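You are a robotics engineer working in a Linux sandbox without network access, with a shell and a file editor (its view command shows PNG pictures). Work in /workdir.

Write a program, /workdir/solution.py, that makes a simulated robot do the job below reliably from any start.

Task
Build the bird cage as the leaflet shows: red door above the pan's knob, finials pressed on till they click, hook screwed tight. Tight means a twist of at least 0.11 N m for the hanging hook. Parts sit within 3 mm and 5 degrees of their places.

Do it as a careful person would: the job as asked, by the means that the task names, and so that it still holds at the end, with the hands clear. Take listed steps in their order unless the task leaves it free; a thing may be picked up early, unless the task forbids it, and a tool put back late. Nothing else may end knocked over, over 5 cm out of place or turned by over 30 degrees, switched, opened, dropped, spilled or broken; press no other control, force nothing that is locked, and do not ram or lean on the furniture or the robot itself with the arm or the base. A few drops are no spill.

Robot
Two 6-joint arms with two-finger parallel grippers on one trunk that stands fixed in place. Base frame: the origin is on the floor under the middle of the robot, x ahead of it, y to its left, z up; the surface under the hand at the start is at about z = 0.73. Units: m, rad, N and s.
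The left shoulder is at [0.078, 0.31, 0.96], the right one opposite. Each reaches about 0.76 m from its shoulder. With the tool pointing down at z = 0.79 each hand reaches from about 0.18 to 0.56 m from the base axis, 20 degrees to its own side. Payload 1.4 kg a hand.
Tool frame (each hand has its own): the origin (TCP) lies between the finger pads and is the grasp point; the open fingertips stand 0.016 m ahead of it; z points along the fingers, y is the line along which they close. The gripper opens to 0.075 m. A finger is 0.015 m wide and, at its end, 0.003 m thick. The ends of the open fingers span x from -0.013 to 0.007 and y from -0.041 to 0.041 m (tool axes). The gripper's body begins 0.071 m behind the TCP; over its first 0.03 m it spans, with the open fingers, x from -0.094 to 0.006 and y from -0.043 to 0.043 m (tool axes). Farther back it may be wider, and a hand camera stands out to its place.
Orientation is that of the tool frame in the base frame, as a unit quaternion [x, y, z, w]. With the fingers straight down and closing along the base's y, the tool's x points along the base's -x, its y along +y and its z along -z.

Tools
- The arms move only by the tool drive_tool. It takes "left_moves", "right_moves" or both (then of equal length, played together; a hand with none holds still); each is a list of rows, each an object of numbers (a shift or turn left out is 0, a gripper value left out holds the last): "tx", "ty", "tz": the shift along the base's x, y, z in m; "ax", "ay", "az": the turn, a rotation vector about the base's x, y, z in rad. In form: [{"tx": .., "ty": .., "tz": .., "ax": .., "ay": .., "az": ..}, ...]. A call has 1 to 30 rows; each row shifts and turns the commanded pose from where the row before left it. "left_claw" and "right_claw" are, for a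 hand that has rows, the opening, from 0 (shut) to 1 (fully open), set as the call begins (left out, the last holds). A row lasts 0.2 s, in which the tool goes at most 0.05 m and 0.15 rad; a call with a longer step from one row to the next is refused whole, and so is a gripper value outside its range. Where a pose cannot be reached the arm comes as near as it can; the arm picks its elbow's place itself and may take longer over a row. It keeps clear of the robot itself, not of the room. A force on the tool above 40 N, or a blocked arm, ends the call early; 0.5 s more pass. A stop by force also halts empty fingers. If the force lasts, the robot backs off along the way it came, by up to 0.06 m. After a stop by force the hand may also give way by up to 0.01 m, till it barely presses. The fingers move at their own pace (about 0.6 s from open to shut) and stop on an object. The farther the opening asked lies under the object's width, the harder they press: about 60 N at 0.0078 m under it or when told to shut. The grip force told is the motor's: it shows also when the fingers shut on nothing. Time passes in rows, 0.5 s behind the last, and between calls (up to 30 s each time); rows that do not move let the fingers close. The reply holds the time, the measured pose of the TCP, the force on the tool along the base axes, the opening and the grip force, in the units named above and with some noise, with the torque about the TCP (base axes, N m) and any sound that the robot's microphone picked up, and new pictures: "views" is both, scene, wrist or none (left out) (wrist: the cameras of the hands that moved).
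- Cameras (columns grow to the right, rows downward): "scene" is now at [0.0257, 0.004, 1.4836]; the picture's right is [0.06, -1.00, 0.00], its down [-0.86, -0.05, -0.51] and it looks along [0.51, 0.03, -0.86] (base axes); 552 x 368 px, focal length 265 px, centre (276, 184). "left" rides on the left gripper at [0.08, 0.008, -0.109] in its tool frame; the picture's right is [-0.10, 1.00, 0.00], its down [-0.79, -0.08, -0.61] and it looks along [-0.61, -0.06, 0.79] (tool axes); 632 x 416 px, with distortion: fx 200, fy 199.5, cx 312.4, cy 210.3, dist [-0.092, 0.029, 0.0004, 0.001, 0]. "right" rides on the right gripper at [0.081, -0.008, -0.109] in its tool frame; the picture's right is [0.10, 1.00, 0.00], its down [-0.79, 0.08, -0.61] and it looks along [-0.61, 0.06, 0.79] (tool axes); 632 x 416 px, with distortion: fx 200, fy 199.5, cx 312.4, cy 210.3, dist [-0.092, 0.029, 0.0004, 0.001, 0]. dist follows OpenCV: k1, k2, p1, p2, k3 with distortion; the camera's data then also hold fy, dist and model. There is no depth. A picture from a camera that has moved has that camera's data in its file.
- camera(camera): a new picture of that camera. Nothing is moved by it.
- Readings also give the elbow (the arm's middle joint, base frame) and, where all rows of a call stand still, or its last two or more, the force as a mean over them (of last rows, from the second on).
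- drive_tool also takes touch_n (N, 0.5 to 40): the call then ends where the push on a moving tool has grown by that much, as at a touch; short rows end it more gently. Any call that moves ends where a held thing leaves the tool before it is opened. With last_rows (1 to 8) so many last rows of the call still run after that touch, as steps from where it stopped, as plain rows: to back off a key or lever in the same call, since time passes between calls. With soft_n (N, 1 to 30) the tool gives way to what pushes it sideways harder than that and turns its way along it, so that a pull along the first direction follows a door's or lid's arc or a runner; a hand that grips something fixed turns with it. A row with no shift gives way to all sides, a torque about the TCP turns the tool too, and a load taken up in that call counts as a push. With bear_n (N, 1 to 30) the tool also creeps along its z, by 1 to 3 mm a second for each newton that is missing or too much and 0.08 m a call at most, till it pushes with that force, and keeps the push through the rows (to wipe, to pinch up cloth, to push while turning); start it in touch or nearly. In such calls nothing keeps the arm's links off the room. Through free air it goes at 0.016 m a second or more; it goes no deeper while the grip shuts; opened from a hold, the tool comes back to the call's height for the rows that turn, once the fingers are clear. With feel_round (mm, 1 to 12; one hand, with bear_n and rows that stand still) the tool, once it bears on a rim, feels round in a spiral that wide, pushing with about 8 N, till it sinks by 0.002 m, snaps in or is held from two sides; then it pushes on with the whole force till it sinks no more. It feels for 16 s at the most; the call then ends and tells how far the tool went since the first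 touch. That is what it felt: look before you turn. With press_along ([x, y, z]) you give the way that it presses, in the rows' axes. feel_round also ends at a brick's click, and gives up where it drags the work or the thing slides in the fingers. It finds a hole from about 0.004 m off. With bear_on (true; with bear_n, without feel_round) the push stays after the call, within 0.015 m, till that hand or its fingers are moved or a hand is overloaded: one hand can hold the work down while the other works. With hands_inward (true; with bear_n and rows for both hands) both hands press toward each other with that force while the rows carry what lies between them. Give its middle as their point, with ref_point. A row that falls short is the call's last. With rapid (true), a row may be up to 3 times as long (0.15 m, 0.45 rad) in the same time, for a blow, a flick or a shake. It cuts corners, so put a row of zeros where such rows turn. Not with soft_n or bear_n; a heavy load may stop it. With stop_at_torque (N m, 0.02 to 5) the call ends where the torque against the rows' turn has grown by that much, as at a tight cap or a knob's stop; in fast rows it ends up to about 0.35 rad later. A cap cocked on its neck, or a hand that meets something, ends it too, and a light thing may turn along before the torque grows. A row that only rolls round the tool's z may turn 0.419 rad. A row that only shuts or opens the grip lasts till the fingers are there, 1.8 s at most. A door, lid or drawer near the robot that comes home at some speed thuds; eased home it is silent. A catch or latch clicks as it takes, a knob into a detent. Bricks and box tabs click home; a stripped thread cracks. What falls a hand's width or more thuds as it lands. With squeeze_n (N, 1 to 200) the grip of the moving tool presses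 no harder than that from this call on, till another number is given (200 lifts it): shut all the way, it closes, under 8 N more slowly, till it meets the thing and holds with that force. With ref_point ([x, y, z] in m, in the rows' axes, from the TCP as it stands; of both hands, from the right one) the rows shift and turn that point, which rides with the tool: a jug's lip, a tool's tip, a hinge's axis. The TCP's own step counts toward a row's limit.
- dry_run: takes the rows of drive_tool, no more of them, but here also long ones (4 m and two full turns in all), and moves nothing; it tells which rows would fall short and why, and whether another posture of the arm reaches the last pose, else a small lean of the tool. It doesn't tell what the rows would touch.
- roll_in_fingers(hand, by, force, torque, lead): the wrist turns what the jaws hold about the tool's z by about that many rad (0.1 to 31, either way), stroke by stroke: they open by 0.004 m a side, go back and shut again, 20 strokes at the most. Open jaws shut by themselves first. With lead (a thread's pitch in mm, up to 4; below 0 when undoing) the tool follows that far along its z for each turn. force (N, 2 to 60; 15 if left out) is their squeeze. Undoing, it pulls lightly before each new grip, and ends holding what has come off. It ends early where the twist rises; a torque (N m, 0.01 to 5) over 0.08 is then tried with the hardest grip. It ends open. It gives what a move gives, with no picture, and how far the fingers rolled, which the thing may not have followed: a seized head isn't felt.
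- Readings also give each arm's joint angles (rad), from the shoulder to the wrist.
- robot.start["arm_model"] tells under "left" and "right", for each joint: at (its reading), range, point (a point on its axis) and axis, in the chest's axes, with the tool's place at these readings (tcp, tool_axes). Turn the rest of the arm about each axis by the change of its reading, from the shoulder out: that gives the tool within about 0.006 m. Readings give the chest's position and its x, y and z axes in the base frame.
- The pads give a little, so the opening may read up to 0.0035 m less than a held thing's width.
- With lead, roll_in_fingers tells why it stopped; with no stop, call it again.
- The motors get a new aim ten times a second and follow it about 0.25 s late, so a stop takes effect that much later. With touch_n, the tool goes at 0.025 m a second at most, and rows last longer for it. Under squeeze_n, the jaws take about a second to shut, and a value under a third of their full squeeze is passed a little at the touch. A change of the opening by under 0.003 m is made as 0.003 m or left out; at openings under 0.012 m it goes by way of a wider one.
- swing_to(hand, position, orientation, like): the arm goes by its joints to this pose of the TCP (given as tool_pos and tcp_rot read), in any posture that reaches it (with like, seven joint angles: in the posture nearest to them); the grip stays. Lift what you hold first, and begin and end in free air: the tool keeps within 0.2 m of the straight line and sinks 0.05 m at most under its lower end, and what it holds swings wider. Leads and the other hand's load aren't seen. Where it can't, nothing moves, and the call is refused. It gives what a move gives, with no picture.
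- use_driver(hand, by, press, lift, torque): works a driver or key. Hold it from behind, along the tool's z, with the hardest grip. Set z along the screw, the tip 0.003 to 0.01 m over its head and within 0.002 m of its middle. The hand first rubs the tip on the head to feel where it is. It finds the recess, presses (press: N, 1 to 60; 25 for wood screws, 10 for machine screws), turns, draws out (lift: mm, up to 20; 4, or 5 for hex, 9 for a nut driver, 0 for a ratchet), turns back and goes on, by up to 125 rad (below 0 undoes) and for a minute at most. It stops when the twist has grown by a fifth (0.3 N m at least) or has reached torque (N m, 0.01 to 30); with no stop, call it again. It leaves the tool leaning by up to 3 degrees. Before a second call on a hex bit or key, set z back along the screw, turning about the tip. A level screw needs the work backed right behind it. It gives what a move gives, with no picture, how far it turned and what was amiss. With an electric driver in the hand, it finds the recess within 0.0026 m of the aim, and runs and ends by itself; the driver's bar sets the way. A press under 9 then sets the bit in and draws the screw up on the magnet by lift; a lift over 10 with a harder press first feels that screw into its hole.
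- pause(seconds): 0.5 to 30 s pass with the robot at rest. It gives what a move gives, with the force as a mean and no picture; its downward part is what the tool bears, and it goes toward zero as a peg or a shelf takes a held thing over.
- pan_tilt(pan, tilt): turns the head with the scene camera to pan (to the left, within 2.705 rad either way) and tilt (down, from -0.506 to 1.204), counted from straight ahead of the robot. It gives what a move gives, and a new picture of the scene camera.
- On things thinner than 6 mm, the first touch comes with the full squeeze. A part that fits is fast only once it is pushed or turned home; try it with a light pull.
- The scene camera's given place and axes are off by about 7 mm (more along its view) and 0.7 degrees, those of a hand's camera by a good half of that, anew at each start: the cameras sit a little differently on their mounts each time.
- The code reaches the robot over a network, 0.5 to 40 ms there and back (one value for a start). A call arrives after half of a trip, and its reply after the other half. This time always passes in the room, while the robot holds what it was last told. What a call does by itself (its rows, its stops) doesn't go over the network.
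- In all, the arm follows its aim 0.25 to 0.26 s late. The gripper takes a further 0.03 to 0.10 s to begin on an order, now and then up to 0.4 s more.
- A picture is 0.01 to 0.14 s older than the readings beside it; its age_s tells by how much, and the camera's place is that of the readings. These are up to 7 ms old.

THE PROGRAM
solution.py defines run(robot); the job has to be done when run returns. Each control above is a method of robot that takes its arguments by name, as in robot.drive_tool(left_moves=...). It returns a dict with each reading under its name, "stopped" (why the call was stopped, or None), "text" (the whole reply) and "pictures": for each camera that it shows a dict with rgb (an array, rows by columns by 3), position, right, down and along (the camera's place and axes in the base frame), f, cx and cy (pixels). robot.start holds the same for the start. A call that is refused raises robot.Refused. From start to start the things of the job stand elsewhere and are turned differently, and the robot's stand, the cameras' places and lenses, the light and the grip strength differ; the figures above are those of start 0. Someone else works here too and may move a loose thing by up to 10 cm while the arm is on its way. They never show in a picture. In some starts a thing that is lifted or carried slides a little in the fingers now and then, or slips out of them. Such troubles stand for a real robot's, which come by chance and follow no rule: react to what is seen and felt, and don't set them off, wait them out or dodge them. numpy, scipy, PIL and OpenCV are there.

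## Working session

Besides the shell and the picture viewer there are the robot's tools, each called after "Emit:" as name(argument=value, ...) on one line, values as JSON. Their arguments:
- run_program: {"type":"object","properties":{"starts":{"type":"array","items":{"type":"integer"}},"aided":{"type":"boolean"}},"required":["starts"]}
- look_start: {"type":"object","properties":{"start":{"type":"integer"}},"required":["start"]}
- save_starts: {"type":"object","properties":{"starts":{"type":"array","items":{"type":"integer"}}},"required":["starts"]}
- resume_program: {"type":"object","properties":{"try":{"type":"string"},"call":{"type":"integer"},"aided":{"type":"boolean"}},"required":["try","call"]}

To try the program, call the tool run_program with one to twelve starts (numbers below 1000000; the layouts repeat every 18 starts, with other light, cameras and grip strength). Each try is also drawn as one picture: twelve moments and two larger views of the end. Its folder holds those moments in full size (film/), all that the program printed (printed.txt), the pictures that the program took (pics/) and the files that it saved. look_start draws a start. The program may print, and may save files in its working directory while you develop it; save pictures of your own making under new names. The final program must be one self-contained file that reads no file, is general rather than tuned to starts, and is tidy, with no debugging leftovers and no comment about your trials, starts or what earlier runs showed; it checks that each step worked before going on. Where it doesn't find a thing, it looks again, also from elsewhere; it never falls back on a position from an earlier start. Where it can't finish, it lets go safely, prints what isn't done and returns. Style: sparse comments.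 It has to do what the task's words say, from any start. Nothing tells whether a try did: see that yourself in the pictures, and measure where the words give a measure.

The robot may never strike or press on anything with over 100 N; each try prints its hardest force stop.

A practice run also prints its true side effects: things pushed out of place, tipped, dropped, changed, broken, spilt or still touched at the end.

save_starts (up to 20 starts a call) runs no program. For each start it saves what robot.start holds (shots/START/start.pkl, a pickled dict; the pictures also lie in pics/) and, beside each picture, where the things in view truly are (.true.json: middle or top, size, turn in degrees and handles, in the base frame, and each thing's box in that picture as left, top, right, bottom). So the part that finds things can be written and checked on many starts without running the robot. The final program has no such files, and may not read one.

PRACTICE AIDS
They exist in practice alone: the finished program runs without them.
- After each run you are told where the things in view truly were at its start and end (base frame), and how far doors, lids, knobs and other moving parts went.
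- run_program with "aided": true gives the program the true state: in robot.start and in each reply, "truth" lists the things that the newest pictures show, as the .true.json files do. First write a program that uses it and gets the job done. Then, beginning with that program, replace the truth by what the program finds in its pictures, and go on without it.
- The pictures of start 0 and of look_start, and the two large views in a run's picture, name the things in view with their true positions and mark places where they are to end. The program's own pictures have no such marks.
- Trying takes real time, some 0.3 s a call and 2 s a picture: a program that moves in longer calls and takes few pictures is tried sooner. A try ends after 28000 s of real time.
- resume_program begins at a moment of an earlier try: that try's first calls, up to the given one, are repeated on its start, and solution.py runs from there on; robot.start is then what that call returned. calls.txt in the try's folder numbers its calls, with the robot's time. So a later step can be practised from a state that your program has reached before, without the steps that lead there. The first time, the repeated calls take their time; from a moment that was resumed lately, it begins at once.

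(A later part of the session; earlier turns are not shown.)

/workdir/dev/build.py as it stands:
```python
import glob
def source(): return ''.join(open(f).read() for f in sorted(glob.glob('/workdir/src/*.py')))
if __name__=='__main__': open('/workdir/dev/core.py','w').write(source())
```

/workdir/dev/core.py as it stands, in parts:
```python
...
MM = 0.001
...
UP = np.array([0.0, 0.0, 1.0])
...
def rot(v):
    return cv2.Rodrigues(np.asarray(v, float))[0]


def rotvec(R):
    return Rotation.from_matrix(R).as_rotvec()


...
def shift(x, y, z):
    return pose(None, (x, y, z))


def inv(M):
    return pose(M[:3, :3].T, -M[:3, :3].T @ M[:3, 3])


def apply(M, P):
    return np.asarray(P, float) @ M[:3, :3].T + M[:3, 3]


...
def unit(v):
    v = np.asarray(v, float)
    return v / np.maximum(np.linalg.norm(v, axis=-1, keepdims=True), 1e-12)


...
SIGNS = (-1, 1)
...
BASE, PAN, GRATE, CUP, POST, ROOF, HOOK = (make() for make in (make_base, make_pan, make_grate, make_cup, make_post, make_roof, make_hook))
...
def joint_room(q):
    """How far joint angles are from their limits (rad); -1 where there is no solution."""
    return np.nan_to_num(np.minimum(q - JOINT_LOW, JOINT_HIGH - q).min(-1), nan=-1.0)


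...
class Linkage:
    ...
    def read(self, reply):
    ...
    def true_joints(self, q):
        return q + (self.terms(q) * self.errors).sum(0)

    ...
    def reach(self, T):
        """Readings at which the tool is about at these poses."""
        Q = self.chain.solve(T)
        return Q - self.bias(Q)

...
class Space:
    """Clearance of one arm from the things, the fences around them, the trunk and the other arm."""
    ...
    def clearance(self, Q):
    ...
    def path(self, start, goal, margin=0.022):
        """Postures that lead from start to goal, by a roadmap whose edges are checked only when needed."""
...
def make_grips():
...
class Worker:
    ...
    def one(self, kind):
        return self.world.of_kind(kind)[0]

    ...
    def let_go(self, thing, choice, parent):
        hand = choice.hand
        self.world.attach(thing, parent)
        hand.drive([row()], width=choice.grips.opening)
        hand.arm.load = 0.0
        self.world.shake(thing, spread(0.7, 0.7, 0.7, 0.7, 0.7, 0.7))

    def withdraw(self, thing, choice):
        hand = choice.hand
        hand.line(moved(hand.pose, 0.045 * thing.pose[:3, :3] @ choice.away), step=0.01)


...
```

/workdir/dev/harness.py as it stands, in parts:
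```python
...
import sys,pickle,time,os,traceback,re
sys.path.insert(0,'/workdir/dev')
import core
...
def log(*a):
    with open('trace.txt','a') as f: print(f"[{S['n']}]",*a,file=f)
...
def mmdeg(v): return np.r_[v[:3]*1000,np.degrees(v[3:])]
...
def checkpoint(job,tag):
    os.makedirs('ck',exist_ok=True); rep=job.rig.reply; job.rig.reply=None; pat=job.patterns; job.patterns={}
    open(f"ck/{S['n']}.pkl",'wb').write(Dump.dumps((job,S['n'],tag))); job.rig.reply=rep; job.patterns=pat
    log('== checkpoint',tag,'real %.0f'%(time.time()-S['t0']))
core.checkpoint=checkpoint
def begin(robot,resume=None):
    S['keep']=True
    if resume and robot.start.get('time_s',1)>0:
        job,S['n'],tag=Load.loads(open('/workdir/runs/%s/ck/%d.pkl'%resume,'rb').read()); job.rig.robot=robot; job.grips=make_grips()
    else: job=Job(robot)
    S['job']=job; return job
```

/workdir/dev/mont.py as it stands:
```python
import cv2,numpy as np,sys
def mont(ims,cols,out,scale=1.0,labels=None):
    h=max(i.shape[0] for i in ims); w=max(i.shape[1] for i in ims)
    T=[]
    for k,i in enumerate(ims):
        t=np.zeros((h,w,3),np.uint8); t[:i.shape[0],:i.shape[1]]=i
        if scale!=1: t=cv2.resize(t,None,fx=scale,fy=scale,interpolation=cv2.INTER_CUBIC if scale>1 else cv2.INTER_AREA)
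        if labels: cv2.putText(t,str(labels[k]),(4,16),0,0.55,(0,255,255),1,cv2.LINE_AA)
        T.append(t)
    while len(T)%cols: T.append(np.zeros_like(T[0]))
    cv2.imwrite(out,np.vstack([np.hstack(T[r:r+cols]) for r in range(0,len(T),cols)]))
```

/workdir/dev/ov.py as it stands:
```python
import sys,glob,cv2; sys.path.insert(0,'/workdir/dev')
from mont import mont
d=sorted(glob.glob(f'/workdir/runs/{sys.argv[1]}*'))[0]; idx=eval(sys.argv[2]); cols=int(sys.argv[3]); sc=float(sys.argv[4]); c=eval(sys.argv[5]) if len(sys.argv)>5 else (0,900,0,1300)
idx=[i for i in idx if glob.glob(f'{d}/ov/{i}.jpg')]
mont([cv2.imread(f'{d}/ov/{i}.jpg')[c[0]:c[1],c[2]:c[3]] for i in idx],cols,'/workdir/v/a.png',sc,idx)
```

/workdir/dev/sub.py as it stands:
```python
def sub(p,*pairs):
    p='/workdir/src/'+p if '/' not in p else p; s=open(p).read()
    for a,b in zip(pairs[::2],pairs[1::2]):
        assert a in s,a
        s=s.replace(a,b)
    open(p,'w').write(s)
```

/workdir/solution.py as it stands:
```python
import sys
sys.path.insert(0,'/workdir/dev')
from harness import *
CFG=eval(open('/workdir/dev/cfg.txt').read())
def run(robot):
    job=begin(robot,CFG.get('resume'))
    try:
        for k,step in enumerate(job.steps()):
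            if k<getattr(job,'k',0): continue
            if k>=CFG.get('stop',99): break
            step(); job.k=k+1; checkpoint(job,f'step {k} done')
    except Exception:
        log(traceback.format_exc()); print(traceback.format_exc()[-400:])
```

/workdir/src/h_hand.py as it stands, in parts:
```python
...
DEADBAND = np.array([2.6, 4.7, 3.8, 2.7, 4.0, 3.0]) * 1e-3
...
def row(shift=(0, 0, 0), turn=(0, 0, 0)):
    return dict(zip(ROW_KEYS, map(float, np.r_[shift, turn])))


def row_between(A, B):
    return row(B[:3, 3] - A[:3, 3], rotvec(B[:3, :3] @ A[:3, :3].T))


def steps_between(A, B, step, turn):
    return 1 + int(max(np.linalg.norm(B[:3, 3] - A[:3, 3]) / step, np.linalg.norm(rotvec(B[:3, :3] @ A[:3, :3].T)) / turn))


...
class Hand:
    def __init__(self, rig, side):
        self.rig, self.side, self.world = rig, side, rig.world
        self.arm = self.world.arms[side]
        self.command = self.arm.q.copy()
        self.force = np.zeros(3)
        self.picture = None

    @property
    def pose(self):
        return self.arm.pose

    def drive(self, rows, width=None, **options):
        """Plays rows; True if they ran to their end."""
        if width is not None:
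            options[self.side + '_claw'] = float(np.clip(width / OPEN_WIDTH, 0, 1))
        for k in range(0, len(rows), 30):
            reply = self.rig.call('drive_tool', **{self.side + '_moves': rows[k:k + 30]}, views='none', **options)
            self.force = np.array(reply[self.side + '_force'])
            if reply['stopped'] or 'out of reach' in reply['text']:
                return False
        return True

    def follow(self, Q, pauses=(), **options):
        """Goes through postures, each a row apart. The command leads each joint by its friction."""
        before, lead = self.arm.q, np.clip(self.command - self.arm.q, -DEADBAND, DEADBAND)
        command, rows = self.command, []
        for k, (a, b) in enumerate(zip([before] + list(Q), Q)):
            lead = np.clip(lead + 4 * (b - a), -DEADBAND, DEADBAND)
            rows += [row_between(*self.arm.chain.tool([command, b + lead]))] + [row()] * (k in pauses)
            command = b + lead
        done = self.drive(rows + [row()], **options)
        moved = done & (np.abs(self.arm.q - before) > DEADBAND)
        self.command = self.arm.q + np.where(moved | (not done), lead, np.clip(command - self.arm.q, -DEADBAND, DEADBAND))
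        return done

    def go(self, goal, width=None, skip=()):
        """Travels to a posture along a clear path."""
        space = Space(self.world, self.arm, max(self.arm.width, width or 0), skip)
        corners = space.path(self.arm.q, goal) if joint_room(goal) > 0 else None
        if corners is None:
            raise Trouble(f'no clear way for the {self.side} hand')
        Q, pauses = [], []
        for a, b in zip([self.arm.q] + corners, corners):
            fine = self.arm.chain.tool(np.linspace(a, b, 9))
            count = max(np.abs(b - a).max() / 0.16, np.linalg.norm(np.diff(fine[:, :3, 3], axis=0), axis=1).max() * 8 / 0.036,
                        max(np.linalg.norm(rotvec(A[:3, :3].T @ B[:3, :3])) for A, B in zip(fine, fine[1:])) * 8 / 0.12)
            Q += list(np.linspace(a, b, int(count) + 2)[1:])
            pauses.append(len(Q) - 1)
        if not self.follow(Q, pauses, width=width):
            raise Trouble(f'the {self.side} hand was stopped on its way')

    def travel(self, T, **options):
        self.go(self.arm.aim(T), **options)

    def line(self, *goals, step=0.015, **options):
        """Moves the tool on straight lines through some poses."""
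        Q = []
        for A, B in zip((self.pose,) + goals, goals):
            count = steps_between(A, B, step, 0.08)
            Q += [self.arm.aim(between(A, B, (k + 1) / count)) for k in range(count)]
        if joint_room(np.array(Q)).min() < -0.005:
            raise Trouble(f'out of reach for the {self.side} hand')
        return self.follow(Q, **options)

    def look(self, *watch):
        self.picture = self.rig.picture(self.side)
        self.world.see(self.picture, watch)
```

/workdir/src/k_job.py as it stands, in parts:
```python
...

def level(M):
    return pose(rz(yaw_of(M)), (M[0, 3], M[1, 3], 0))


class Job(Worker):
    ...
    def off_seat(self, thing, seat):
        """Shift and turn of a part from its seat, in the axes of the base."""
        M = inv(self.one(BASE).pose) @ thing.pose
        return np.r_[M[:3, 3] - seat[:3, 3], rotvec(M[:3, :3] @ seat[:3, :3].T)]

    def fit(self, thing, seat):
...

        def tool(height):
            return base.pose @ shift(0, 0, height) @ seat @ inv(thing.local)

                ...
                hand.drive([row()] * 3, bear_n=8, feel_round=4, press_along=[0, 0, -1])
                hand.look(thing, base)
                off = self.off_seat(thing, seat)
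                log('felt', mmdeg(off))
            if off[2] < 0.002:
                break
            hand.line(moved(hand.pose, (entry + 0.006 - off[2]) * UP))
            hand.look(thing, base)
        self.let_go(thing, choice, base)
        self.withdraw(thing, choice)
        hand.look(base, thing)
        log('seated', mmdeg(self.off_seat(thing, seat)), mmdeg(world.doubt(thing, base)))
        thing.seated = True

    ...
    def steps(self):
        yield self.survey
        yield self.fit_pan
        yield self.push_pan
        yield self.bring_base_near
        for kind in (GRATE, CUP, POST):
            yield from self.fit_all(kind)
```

View /workdir/v/b.png

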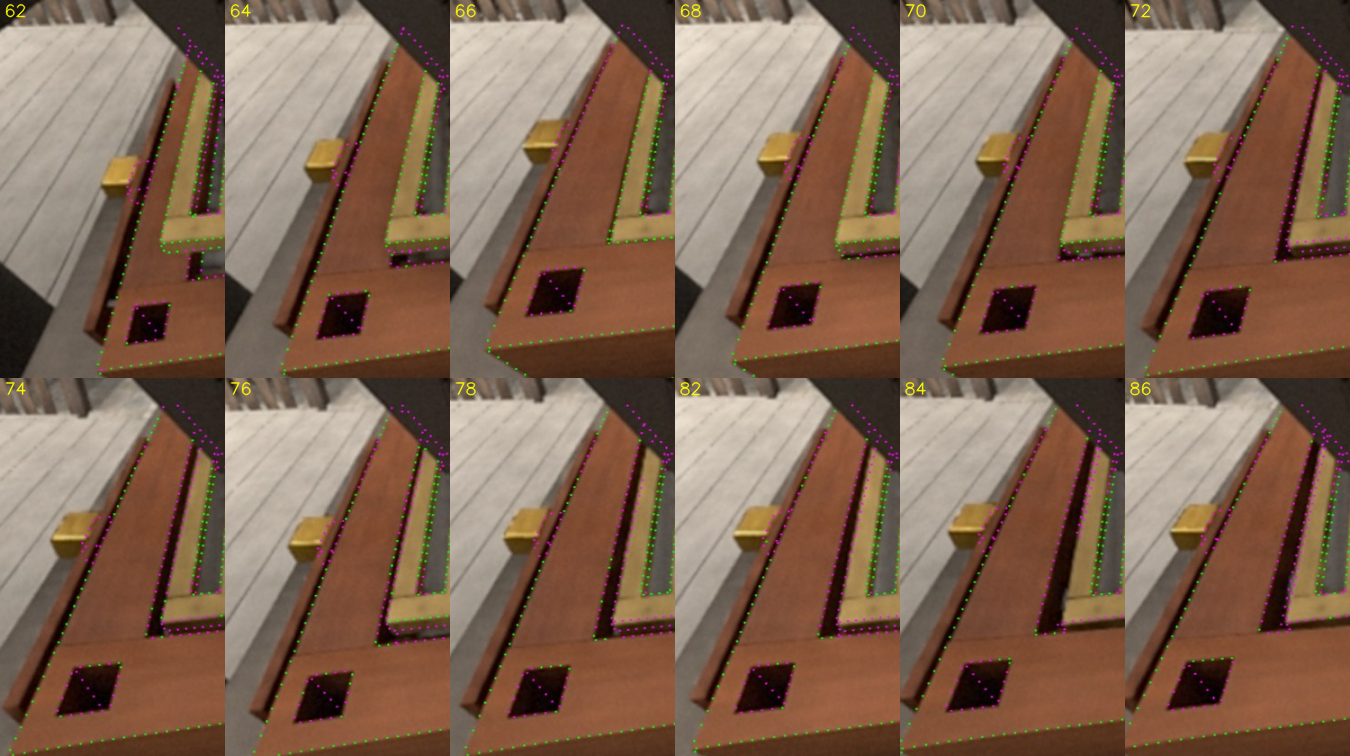

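View /workdir/v/a.png

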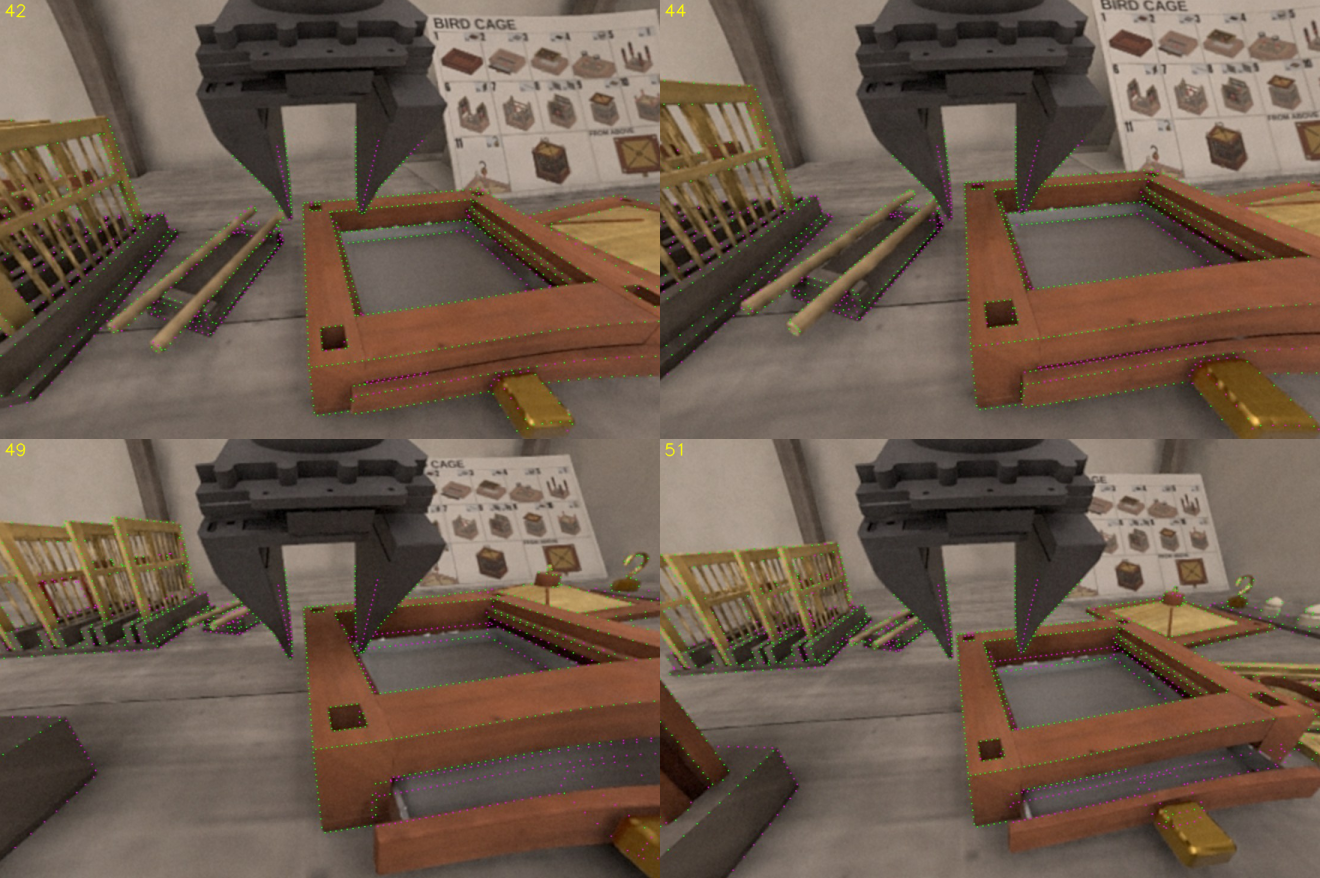

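```bash
cd /workdir && python3 dev/ov.py 009 "[54,60]" 1 2 "(250,600,330,950)"
```

```text
(no output)
```

View /workdir/v/a.png

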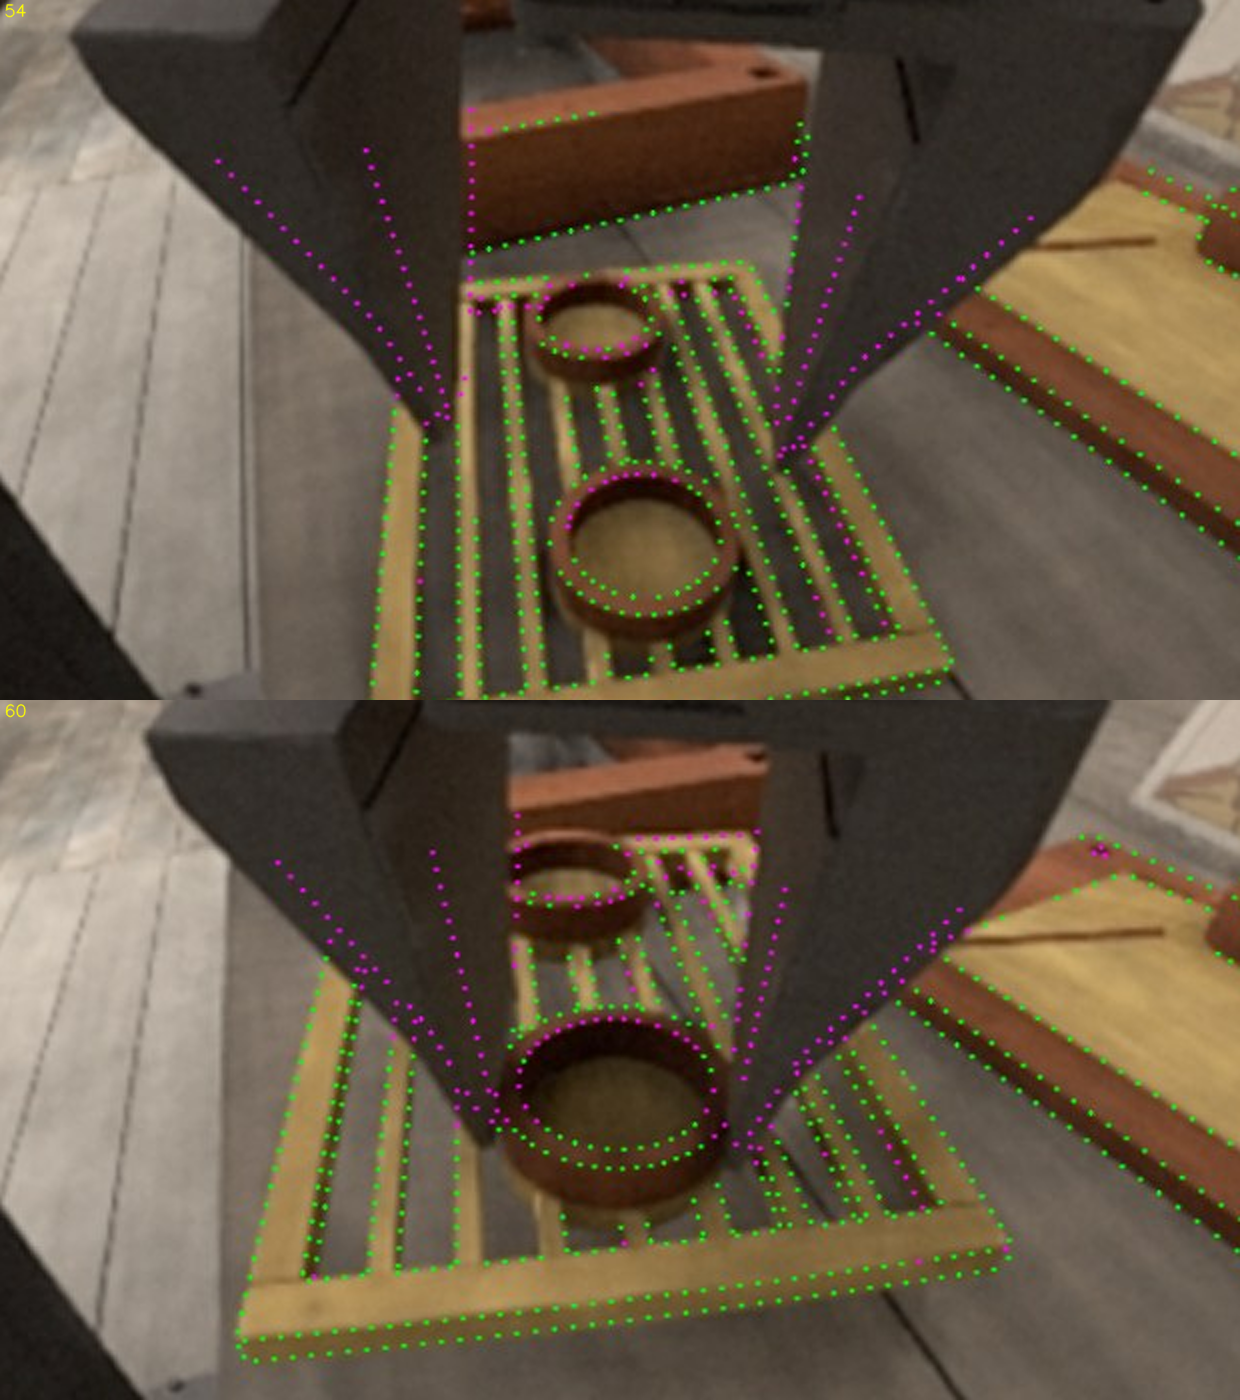

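```bash
cd /workdir && cat > /tmp/e.py <<'E'
import sys,re; sys.path.insert(0,'/workdir/dev')
from sub import sub
s=open('/workdir/src/h_hand.py').read()
a=s.index('    def follow('); b=s.index('    def go(')
s=s[:a]+'''    def follow(self, Q, pauses=(), trust=1.0, **options):
        """Goes through postures, each a row apart. The command leads each joint by its friction.

        'trust' is the share of the remaining error that is put down to the arm and not to a touch."""
        goal, lead, rows = self.goal, self.lead, []
        for k, q in enumerate(Q):
            command, goal, lead = goal + lead, q, np.clip(lead + 4 * (q - goal), -DEADBAND, DEADBAND)
            rows += [row_between(*self.arm.chain.tool([command, goal + lead]))] + [row()] * (k in pauses)
        done = self.drive(rows + [row()], **options)
        self.goal, self.lead = goal + (trust if done else 1) * (self.arm.q - goal), lead
        return done

'''+s[b:]
open('/workdir/src/h_hand.py','w').write(s)
sub('h_hand.py',"        self.command = self.arm.q.copy()\n","        self.goal, self.lead = self.arm.q.copy(), np.zeros(6)\n",
"    def drive(","""    @property
    def aimed(self):
        return self.arm.chain.tool(self.arm.true_joints(self.goal))

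    def drive(""",
"zip([self.arm.q] + corners, corners)","zip([self.goal] + corners, corners)",
"def line(self, *goals, step=0.015, **options):","def line(self, *goals, step=0.015, trust=0.4, **options):",
"zip((self.pose,) + goals, goals)","zip((self.aimed,) + goals, goals)",
"steps_between(A, B, step, 0.08)","steps_between(A, B, step, min(0.08, 10 * step))",
"return self.follow(Q, **options)","return self.follow(Q, trust=trust, **options)")
s=open('/workdir/src/k_job.py').read()
a=s.index('        def tool(height):'); b=s.index('        self.let_go(thing, choice, base)\n        self.withdraw(thing, choice)\n        hand.look(base, thing)')
s=s[:a]+'''        hand.travel(base.pose @ shift(0, 0, entry + 0.025) @ seat @ inv(thing.local))
        hand.look(thing, base)
        self.state = thing, choice
        checkpoint(self, 'hover')
        self.finish(thing, choice)

    def corners(self, thing, choice):
        """Corners of a part that it can be led in with, the easiest first."""
        way, hand, base = WAYS_IN[thing.kind], choice.hand, self.one(BASE)
        space, found = Space(self.world, hand.arm, choice.grips.opening, [thing], np.zeros((0, 3))), []
        for corner in way.corners:
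            Q = hand.arm.reach(np.array([base.pose @ way.pose(choice.seat, corner, h, 0, 1) @ inv(thing.local) for h in (0.02, -0.004)]))
            if joint_room(Q).min() > 0.02:
                found.append((min(joint_room(Q).min(), 0.2) + 20 * min(space.clearance(Q).min(), 0.008), corner))
        return [corner for _, corner in sorted(found, key=lambda f: -f[0])]

    def lean_in(self, thing, choice, corner, way):
        """Dips one corner of the part into the opening, slides it to the wall and sets the part upright."""
        base, hand = self.one(BASE), choice.hand

        def tool(*state):
            return base.pose @ way.pose(choice.seat, corner, *state) @ inv(thing.local)

        def tell(tag):
            M = inv(choice.seat) @ inv(base.pose) @ thing.pose
            d = way.heading(corner)
            p = (apply(M, corner) - corner) * 1000
            log('  ', tag, 'slide %.1f side %.1f height %.1f' % (p @ d, p @ np.cross(UP, d), p[2] - way.depth * 1000), np.degrees(rotvec(M[:3, :3])))

        hand.line(tool(0.005, -way.back, 1), step=0.008)
        hand.look(thing, base)
        tell('hover')
        hand.line(tool(0.002, -way.back, 1), tool(-way.dip, -way.back, 1), step=0.002, trust=0)
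        tell('dip')
        hand.line(tool(-way.dip, way.push, 1), step=0.002, trust=0)
        tell('slid')
        hand.line(*(tool(-way.dip - way.sink * t, way.push, 1 - t) for t in (1 / 3, 2 / 3, 1)), tool(-way.dip - way.sink, 0, 0), step=0.003, trust=0)
        tell('up')
        hand.look(thing, base)
        tell('seen')
        return self.off_seat(thing, choice.seat)[2] < way.depth - 0.0025

    def finish(self, thing, choice):
        base, world, hand, seat, way = self.one(BASE), self.world, choice.hand, choice.seat, WAYS_IN[thing.kind]
        for corner in (self.corners(thing, choice) * 4)[:4]:
            if self.lean_in(thing, choice, corner, way):
                hand.line(base.pose @ shift(0, 0, -0.0015) @ seat @ inv(thing.local), step=0.004, trust=0)
                hand.look(thing, base)
                off = self.off_seat(thing, seat)
                log('down', mmdeg(off))
                if off[2] < 0.003:
                    break
            hand.line(base.pose @ shift(0, 0, way.depth + 0.008) @ seat @ inv(thing.local), step=0.005)
'''+s[b:]
s=s.replace('''def level(M):''','''class WayIn:
    """How a part is led into its opening: sizes in mm, the lean in degrees."""

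    def __init__(self, corners, depth, lean, back, dip, push, sink):
        self.corners, self.lean = np.c_[corners, np.zeros(len(corners))] * MM, np.radians(lean)
        self.depth, self.back, self.dip, self.push, self.sink = np.multiply((depth, back, dip, push, sink), MM)

    @staticmethod
    def heading(corner):
        return unit(np.sign(corner))

    def pose(self, seat, corner, height, slide, leaning):
        d = self.heading(corner)
        return seat @ pose(rot(leaning * self.lean * np.cross(UP, d)), corner + slide * d + (self.depth + height) * UP) @ shift(*-corner)


QUARTERS = np.array([(a, b) for a in SIGNS for b in SIGNS])
WAYS_IN = {
    GRATE: WayIn(QUARTERS * (76.2, 58.2), 10.6, 4, 3, 3.5, 3, 3),
    CUP: WayIn(QUARTERS * 11, 9, 12, 2, 3.5, 3, 3),
    POST: WayIn(QUARTERS * 5.9, 31.6, 12, 3, 3, 6, 4),
}


def level(M):''')
s=s.replace("        yield self.push_pan\n        yield self.bring_base_near\n","        yield self.bring_base_near\n        yield self.push_pan\n")
open('/workdir/src/k_job.py','w').write(s)
sub('/workdir/dev/harness.py',"job.grips=make_grips()","job.grips=make_grips(); fixup(job)","def begin(","""def fixup(job):
    for h in job.hands.values():
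        if not hasattr(h,'goal'): h.goal,h.lead=h.arm.q.copy(),h.command-h.arm.q
    if os.path.exists('/workdir/dev/fix.py'): exec(open('/workdir/dev/fix.py').read())
def begin(""")
E
python3 /tmp/e.py && python3 dev/build.py && echo "dict(stop=11,resume=('008_start22',34))" > dev/cfg.txt
```

```text
(no output)
```

Emit:
resume_program(try="008_start22", call=34, aided=true)

```text
start 22: the program ran to its end; ended at 343 s after 182 calls; force stops 0; side effects: none; picture: runs/010_start22/film.png
truly, at the start (base frame, m): cage base middle [0.544, 0.032, 0.753], turned -90.0 degrees; sliding pan middle [0.356, 0.019, 0.739], turned -1.0 degrees; floor grate middle [0.343, -0.203, 0.739], turned 78.0 degrees; feed cup middle [0.492, -0.453, 0.745], turned 63.0 degrees; feed cup middle [0.326, -0.435, 0.745], turned -89.0 degrees; grooved post middle [0.32, 0.407, 0.832], turned -98.0 degrees; grooved post middle [0.313, 0.356, 0.832], turned -98.0 degrees; grooved post middle [0.306, 0.304, 0.832], turned -98.0 degrees; grooved post middle [0.3, 0.253, 0.832], turned -98.0 degrees; door panel middle [0.574, 0.471, 0.807], turned -1.0 degrees; plain long panel middle [0.573, 0.419, 0.807], turned -1.0 degrees; short panel middle [0.572, 0.373, 0.807], turned -1.0 degrees; short panel middle [0.571, 0.321, 0.807], turned -1.0 degrees; perch middle [0.588, 0.231, 0.751], turned -113.0 degrees; perch middle [0.572, 0.194, 0.751], turned -113.0 degrees; cage roof middle [0.546, -0.223, 0.759], turned -81.0 degrees
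truly, at the end (base frame, m): cage base middle [0.382, 0.01, 0.753], turned -86.0 degrees; sliding pan middle [0.357, 0.01, 0.747], turned -86.0 degrees; floor grate middle [0.381, 0.009, 0.776], turned 94.0 degrees; feed cup middle [0.384, -0.03, 0.79], turned 81.0 degrees; feed cup middle [0.379, 0.05, 0.79], turned -43.0 degrees; grooved post middle [0.305, 0.095, 0.84], turned 94.0 degrees; grooved post middle [0.318, -0.084, 0.84], turned 94.0 degrees; grooved post middle [0.445, 0.104, 0.84], turned -176.0 degrees; grooved post middle [0.458, -0.075, 0.84], turned -176.0 degrees; door panel middle [0.574, 0.471, 0.807], turned -1.0 degrees; plain long panel middle [0.573, 0.419, 0.807], turned -1.0 degrees; short panel middle [0.572, 0.373, 0.807], turned -1.0 degrees; short panel middle [0.571, 0.321, 0.807], turned -1.0 degrees; perch middle [0.588, 0.231, 0.751], turned -113.0 degrees; perch middle [0.572, 0.194, 0.751], turned -113.0 degrees; cage roof middle [0.546, -0.223, 0.759], turned -81.0 degrees
```

```bash
cd /workdir && grep -v "drive_tool\|see " runs/010_start22/trace.txt | cut -c1-200; grep "stopped\|heard\|click\|thud" runs/010_start22/trace.txt | cut -c1-200
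```

```text
[34] work poses [(np.float64(0.68), [0.36, 0.0], -90), (np.float64(0.67), [0.38, 0.0], -90), (np.float64(0.65), [0.4, 0.08], -75), (np.float64(0.61), [0.44, 0.06], -75)]
[45] slid True [-7.6 17.6  0.3 -0.1 -0.   3.2]
[45] == checkpoint step 2 done real 57
[49] push 0.008560595019635244 0.06067343977497158 True [57.8  3.9  0. ]
[51] pan off [-1.   0.3  0.2  0.1  0.   0.2] [0.6 0.5 0.3 0.2 0.2 0.3]
[51] == checkpoint step 3 done real 69
[51] fit grate right 0.16 tilt 15 [-40.    0.   12.5]
[62] == checkpoint hover real 87
[64]    hover slide -4.2 side 1.0 height 5.7 [ 2.5 -2.5  0.2]
[65]    dip slide -2.8 side -1.5 height -4.3 [ 3.2 -2.6 -0.2]
[66]    slid slide 1.3 side 0.1 height -4.0 [ 3.3 -2.8  0. ]
[67]    up slide -0.2 side 0.1 height -6.7 [0.4 0.1 0. ]
[68]    seen slide 0.6 side -0.3 height -7.4 [ 0.5  0.2 -0.1]
[70] down [ 0.5  0.4  2.9 -0.4 -0.2 -0.1]
[73] seated [ 0.4  0.9  3.2 -0.3  0.1 -0.2] [0.4 0.4 0.5 0.4 0.3 0.2]
[73] == checkpoint step 4 done real 104
[73] fit cup right 0.13 tilt 30 [ 0.  0. 27.]
[83] == checkpoint hover real 120
[85]    hover slide 1.1 side -0.3 height 2.0 [ 8.1 -8.1 -0.2]
[86]    dip slide -0.8 side 1.2 height -3.0 [ 8.2 -8.6 -0.2]
[87]    slid slide 1.0 side 2.1 height -2.9 [ 8.5 -8.9 -0.2]
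[88]    up slide 0.2 side 1.6 height -2.0 [-0.1 -0.4 -0.2]
[89]    seen slide 1.6 side 2.7 height -1.7 [-0.2 -0.3 -0.4]
[92]    hover slide -0.5 side 1.4 height 4.1 [-8.4 -8.   0.1]
[93]    dip slide -1.9 side -0.9 height -0.5 [-8.4 -8.7  0.1]
[94]    slid slide -0.5 side 0.5 height -2.5 [-8.7 -9.  -0.1]
[95]    up slide -1.5 side 0.2 height -4.0 [-0.2 -0.5 -0. ]
[96]    seen slide -1.3 side 0.3 height -3.2 [-0.3 -0.5  0.1]
[98] down [0.2 1.3 2.7 0.4 0.1 0.1]
[101] seated [0.1 1.1 2.7 0.4 0.  0. ] [0.6 0.8 0.6 0.8 0.7 1. ]
[101] == checkpoint step 5 done real 151
[101] fit cup right 0.07 tilt 45 [ 0.  0. 27.]
[111] == checkpoint hover real 165
[113]    hover slide 0.5 side -0.7 height 3.7 [ 8.1 -8.1  0.1]
[114]    dip slide -2.7 side 1.7 height -1.7 [ 8.5 -8.8 -0.1]
[115]    slid slide 0.5 side 0.9 height -3.1 [ 8.6 -9.   0.1]
[116]    up slide -0.2 side 1.0 height -6.3 [ 0.2 -0.1  0. ]
[117]    seen slide 0.1 side 2.4 height -5.9 [ 0.2 -0.2 -0.3]
[119] down [ 0.9  2.1  2.9  0.3 -0.1  0.1]
[122] seated [1.1 1.9 2.9 0.2 0.1 0. ] [0.6 0.9 0.5 0.7 0.7 1. ]
[122] == checkpoint step 6 done real 181
[122] fit post right 0.24 tilt 50 [  0.   0. 150.]
[132] == checkpoint hover real 200
[134]    hover slide -0.7 side -0.4 height 4.9 [ 8.2 -8.4 -0.1]
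[135]    dip slide -4.3 side -0.0 height -1.7 [ 8.7 -8.6 -0.1]
[136]    slid slide 3.1 side -0.5 height -0.3 [ 9.  -8.7 -0.1]
[137]    up slide -3.1 side 2.7 height -0.7 [ 0.3 -1.1 -0.4]
[138]    seen slide -3.4 side 4.2 height 0.4 [ 0.3 -1.3 -0.5]
[141]    hover slide -1.2 side 0.7 height 6.9 [-8.4 -8.2  0.6]
[142]    dip slide -4.9 side -1.2 height -0.8 [-8.3 -9.1 -0.2]
[143]    slid slide 1.4 side -0.6 height -1.3 [-8.8 -9.1 -0.2]
[144]    up slide -1.4 side -0.5 height -6.9 [ 0.1 -0.4 -0.1]
[145]    seen slide -0.4 side -0.6 height -6.6 [ 0.1 -0.4  0.1]
[147] down [0.2 0.8 0.3 0.2 0.1 0. ]
[150] seated [0.1 0.8 0.3 0.3 0.  0. ] [0.9 0.5 0.5 0.2 0.6 0.7]
[150] == checkpoint step 7 done real 237
[150] fit post right 0.24 tilt 50 [  0.   0. 150.]
[160] == checkpoint hover real 254
[162]    hover slide -1.8 side 3.3 height 2.3 [ 8.1 -8.5 -0.2]
[163]    dip slide -3.2 side -0.1 height -1.4 [ 8.8 -8.6 -0.2]
[164]    slid slide 2.4 side -0.3 height 0.1 [ 9.3 -9.  -0.1]
[165]    up slide -0.1 side 1.9 height -5.6 [ 0.2 -0.2 -0.3]
[166]    seen slide -0.5 side -0.3 height -4.8 [ 0.3 -0.3 -0. ]
[168] down [-0.2  0.4  1.1  0.2  0.2  0.1]
[171] seated [-0.4  0.4  0.8  0.3  0.1  0. ] [0.9 0.5 0.5 0.2 0.6 0.7]
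[171] == checkpoint step 8 done real 279
[171] fit post left 0.24 tilt 50 [  0.   0. 130.]
[183] == checkpoint hover real 304
[185]    hover slide -2.6 side 0.2 height 3.2 [ 8.1 -8.2 -0.2]
[186]    dip slide -1.9 side -0.0 height -3.2 [ 8.3 -8.4 -0.2]
[187]    slid slide 2.2 side -0.3 height -0.7 [ 9.  -9.   0.2]
[188]    up slide -0.0 side -1.7 height -7.2 [ 0.3 -0.1  0. ]
[189]    seen slide 0.1 side -0.4 height -6.6 [ 0.2 -0.1 -0.1]
[191] down [-0.3  0.6  0.2  0.1 -0.2 -0.1]
[194] seated [-0.3  0.4  0.1  0.  -0.2 -0.1] [1.  0.5 0.7 0.2 0.7 0.7]
[194] == checkpoint step 9 done real 327
[194] fit post left 0.24 tilt 50 [  0.   0. 130.]
[205] == checkpoint hover real 351
[207]    hover slide -3.5 side 0.9 height 7.6 [ 8.5 -8.6 -0. ]
[208]    dip slide -3.3 side 0.1 height -2.0 [ 8.4 -8.6  0.1]
[209]    slid slide 2.7 side -0.0 height -1.2 [ 8.8 -8.9 -0.2]
[210]    up slide 0.0 side 1.4 height -8.2 [ 0.  -0.2 -0.1]
[211]    seen slide -0.3 side 0.3 height -8.0 [ 0.1 -0.2  0.1]
[213] down [ 0.4  0.1 -0.4  0.3  0.1  0.4]
[216] seated [ 0.4 -0.1 -0.3  0.1 -0.1  0.4] [1.1 0.5 0.7 0.2 0.7 0.7]
[216] == checkpoint step 10 done real 377
```

```bash
cd /workdir && cat runs/005_start1/solution.py | head -60; cat dev/ex.py | head -40; python3 - <<'E'
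import json,glob
f=sorted(glob.glob('/workdir/shots/0/pics/*scene*.true.json'))[0]
d=json.load(open(f)); print(d.keys()); print(d['things'][0]); print(d['things'][2]); print({k:v for k,v in d.items() if k!='things'})
E
ls runs/010_start22/pics | tail -4
```

```text
import sys,time; sys.path.insert(0,'/workdir/dev')
from ex import *
def run(robot):
    r=R(robot); h='right'
    def step(rows,tag='',**k):
        t=time.time(); o=r.call('drive_tool',right_moves=rows,**k)
        print(len(r.log)-1,tag,'t',o['time_s'],((np.array(o['right_tool_pos'])-P0)*1000).round(1),np.degrees(Rot.from_matrix(r.pose(h)[:3,:3]@R0.T).as_rotvec()).round(2),o['right_force'],o.get('right_mean force'),o['stopped'],'%.2fs'%(time.time()-t))
        return o
    R0=ry(-25)@DOWN; P0=np.array([.385,-.31,.80])
    r.go(h,T(R0,P0),views='none',right_claw=0.0)
    for i in range(2): step([{}]*3,'hold')
    for ax in ('tx','ty','tz'):
        for d in [1]*5+[-1]*10+[1]*5: step([{ax:d*.001},{}],ax+str(d))
    for d in [1]*4+[-1]*8+[1]*4: step([{'az':d*.005},{}],'az'+str(d))
    o=step([{'tz':-.01}]*7,'touch',touch_n=4); print(o['text'])
    for i in range(2): step([{}]*3,'hold')
    for i in range(6): step([{'tz':-.002},{},{}],'press')
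    for i in range(6): step([{'ty':.002},{},{}],'drag')
    for i in range(8): step([{'tz':.002},{},{}],'lift')
    o=step([{}]*10,'bear',bear_n=6); print(o['text'])
    for i in range(2): step([{}]*3,'hold')
    step([{'tz':.03}]*5,'up')
    for c in (0,.15,.3,.5,.75,1):
        o=r.call('drive_tool',right_moves=[{}]*3,left_moves=[{}]*3,right_claw=c,left_claw=c,views='wrist'); print(len(r.log)-1,o['right_gripper_width'],o['left_gripper_width'])
    r.go('left',T(rz(-60)@ry(-40)@DOWN,[.36,.17,1.06]),views='none')
    r.go('right',T(rz(60)@ry(-40)@DOWN,[.36,-.05,1.02]),views='none')
    for A,B in ((T(rz(0)@ry(-30)@DOWN,[.42,.12,1.0]),T(rz(80)@ry(-50)@DOWN,[.40,-.0,1.06])),
                (T(rz(-45)@ry(-30)@DOWN,[.42,.10,1.0]),T(rz(80)@ry(-50)@DOWN,[.40,-.02,1.06])),
                (T(rz(-85)@ry(-50)@DOWN,[.40,.08,1.06]),T(rz(0)@ry(-30)@DOWN,[.42,-.04,1.0])),
                (T(rz(-85)@ry(-50)@DOWN,[.40,.08,1.06]),T(rz(45)@ry(-30)@DOWN,[.42,-.02,1.0]))):
        r.go('right',B,views='none'); r.go('left',A,views='none')
        r.call('drive_tool',right_moves=[{}],left_moves=[{}],views='both')
    r.save()
import numpy as np, pickle
from kin0 import *
CAM={'left':np.array([.08,.0078,-.1096]),'right':np.array([.08,-.0078,-.1096])}
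def hand_pts(w=0.075):
    P=[]
    for s in (-1,1):
        for t in np.linspace(0,1,6):
            z=0.016-0.087*t
            for x in np.linspace(-0.013-0.07*t,0.007,3):
                for y in (w/2,w/2+0.003+0.03*t): P.append([x,s*y,z])
    for z in np.linspace(-.075,-.24,8):
        for a in np.linspace(0,6.28,8): P.append([-.0445+.05*np.cos(a),.05*np.sin(a),z])
    for dx in (-.025,.025):
        for dy in (-.03,.03):
            for dz in (-.025,.02): P.append([.085+dx,dy,-.115+dz])
    return np.array(P)
HP=hand_pts()
def obstacles(truth):
    O=[]
    for t in truth:
        s=np.array(t['size'])
        if t['tilt']>45: s=np.array([s[0],s[2],s[1]])
        O.append((np.array(t['centre']),rz(t['yaw']),s/2))
    return O
def clear(M,O):
    P=HP@M[:3,:3].T+M[:3,3]; d=P[:,2].min()-0.73
    for c,R,h in O:
        d=min(d,np.linalg.norm(np.maximum(np.abs((P-c)@R)-h,0),axis=1).min())
    return d
def view(h,t,dist,az,el,off=12,roll=0):
    R=rz(az)@ry(-(90-el-off))@DOWN
    d=rz(az)@np.array([np.cos(np.radians(el)),0,-np.sin(np.radians(el))])
    R=rot(d*np.radians(roll))@R
    return T(R,np.array(t)-dist*d-R@CAM[h])
def interp(A,B,n):
    w=Rot.from_matrix(B[:3,:3]@A[:3,:3].T).as_rotvec()
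    return [T(rot(w*k/n)@A[:3,:3],A[:3,3]+(B[:3,3]-A[:3,3])*k/n) for k in range(1,n+1)]
def plan(k,A,B,O,m=0.015):
    def ok(A,B): return all(k.margin(M)>0.01 and clear(M,O)>m for M in interp(A,B,12))
    if ok(A,B): return [B]
dict_keys(['time_s', 'things'])
{'name': 'cage base', 'centre': [0.592, 0.08, 0.753], 'size': [0.206, 0.166, 0.046], 'yaw': -90.0, 'tilt': 0, 'foot_top_z': [0.73, 0.776], 'box': [226, 129, 291, 178]}
{'name': 'floor grate', 'centre': [0.368, -0.203, 0.739], 'size': [0.152, 0.116, 0.018], 'yaw': 93.0, 'tilt': 0, 'foot_top_z': [0.73, 0.748], 'box': [320, 202, 375, 238]}
{'time_s': 0.0}
247_left.json
247_left.png
250_left.json
250_left.png
```

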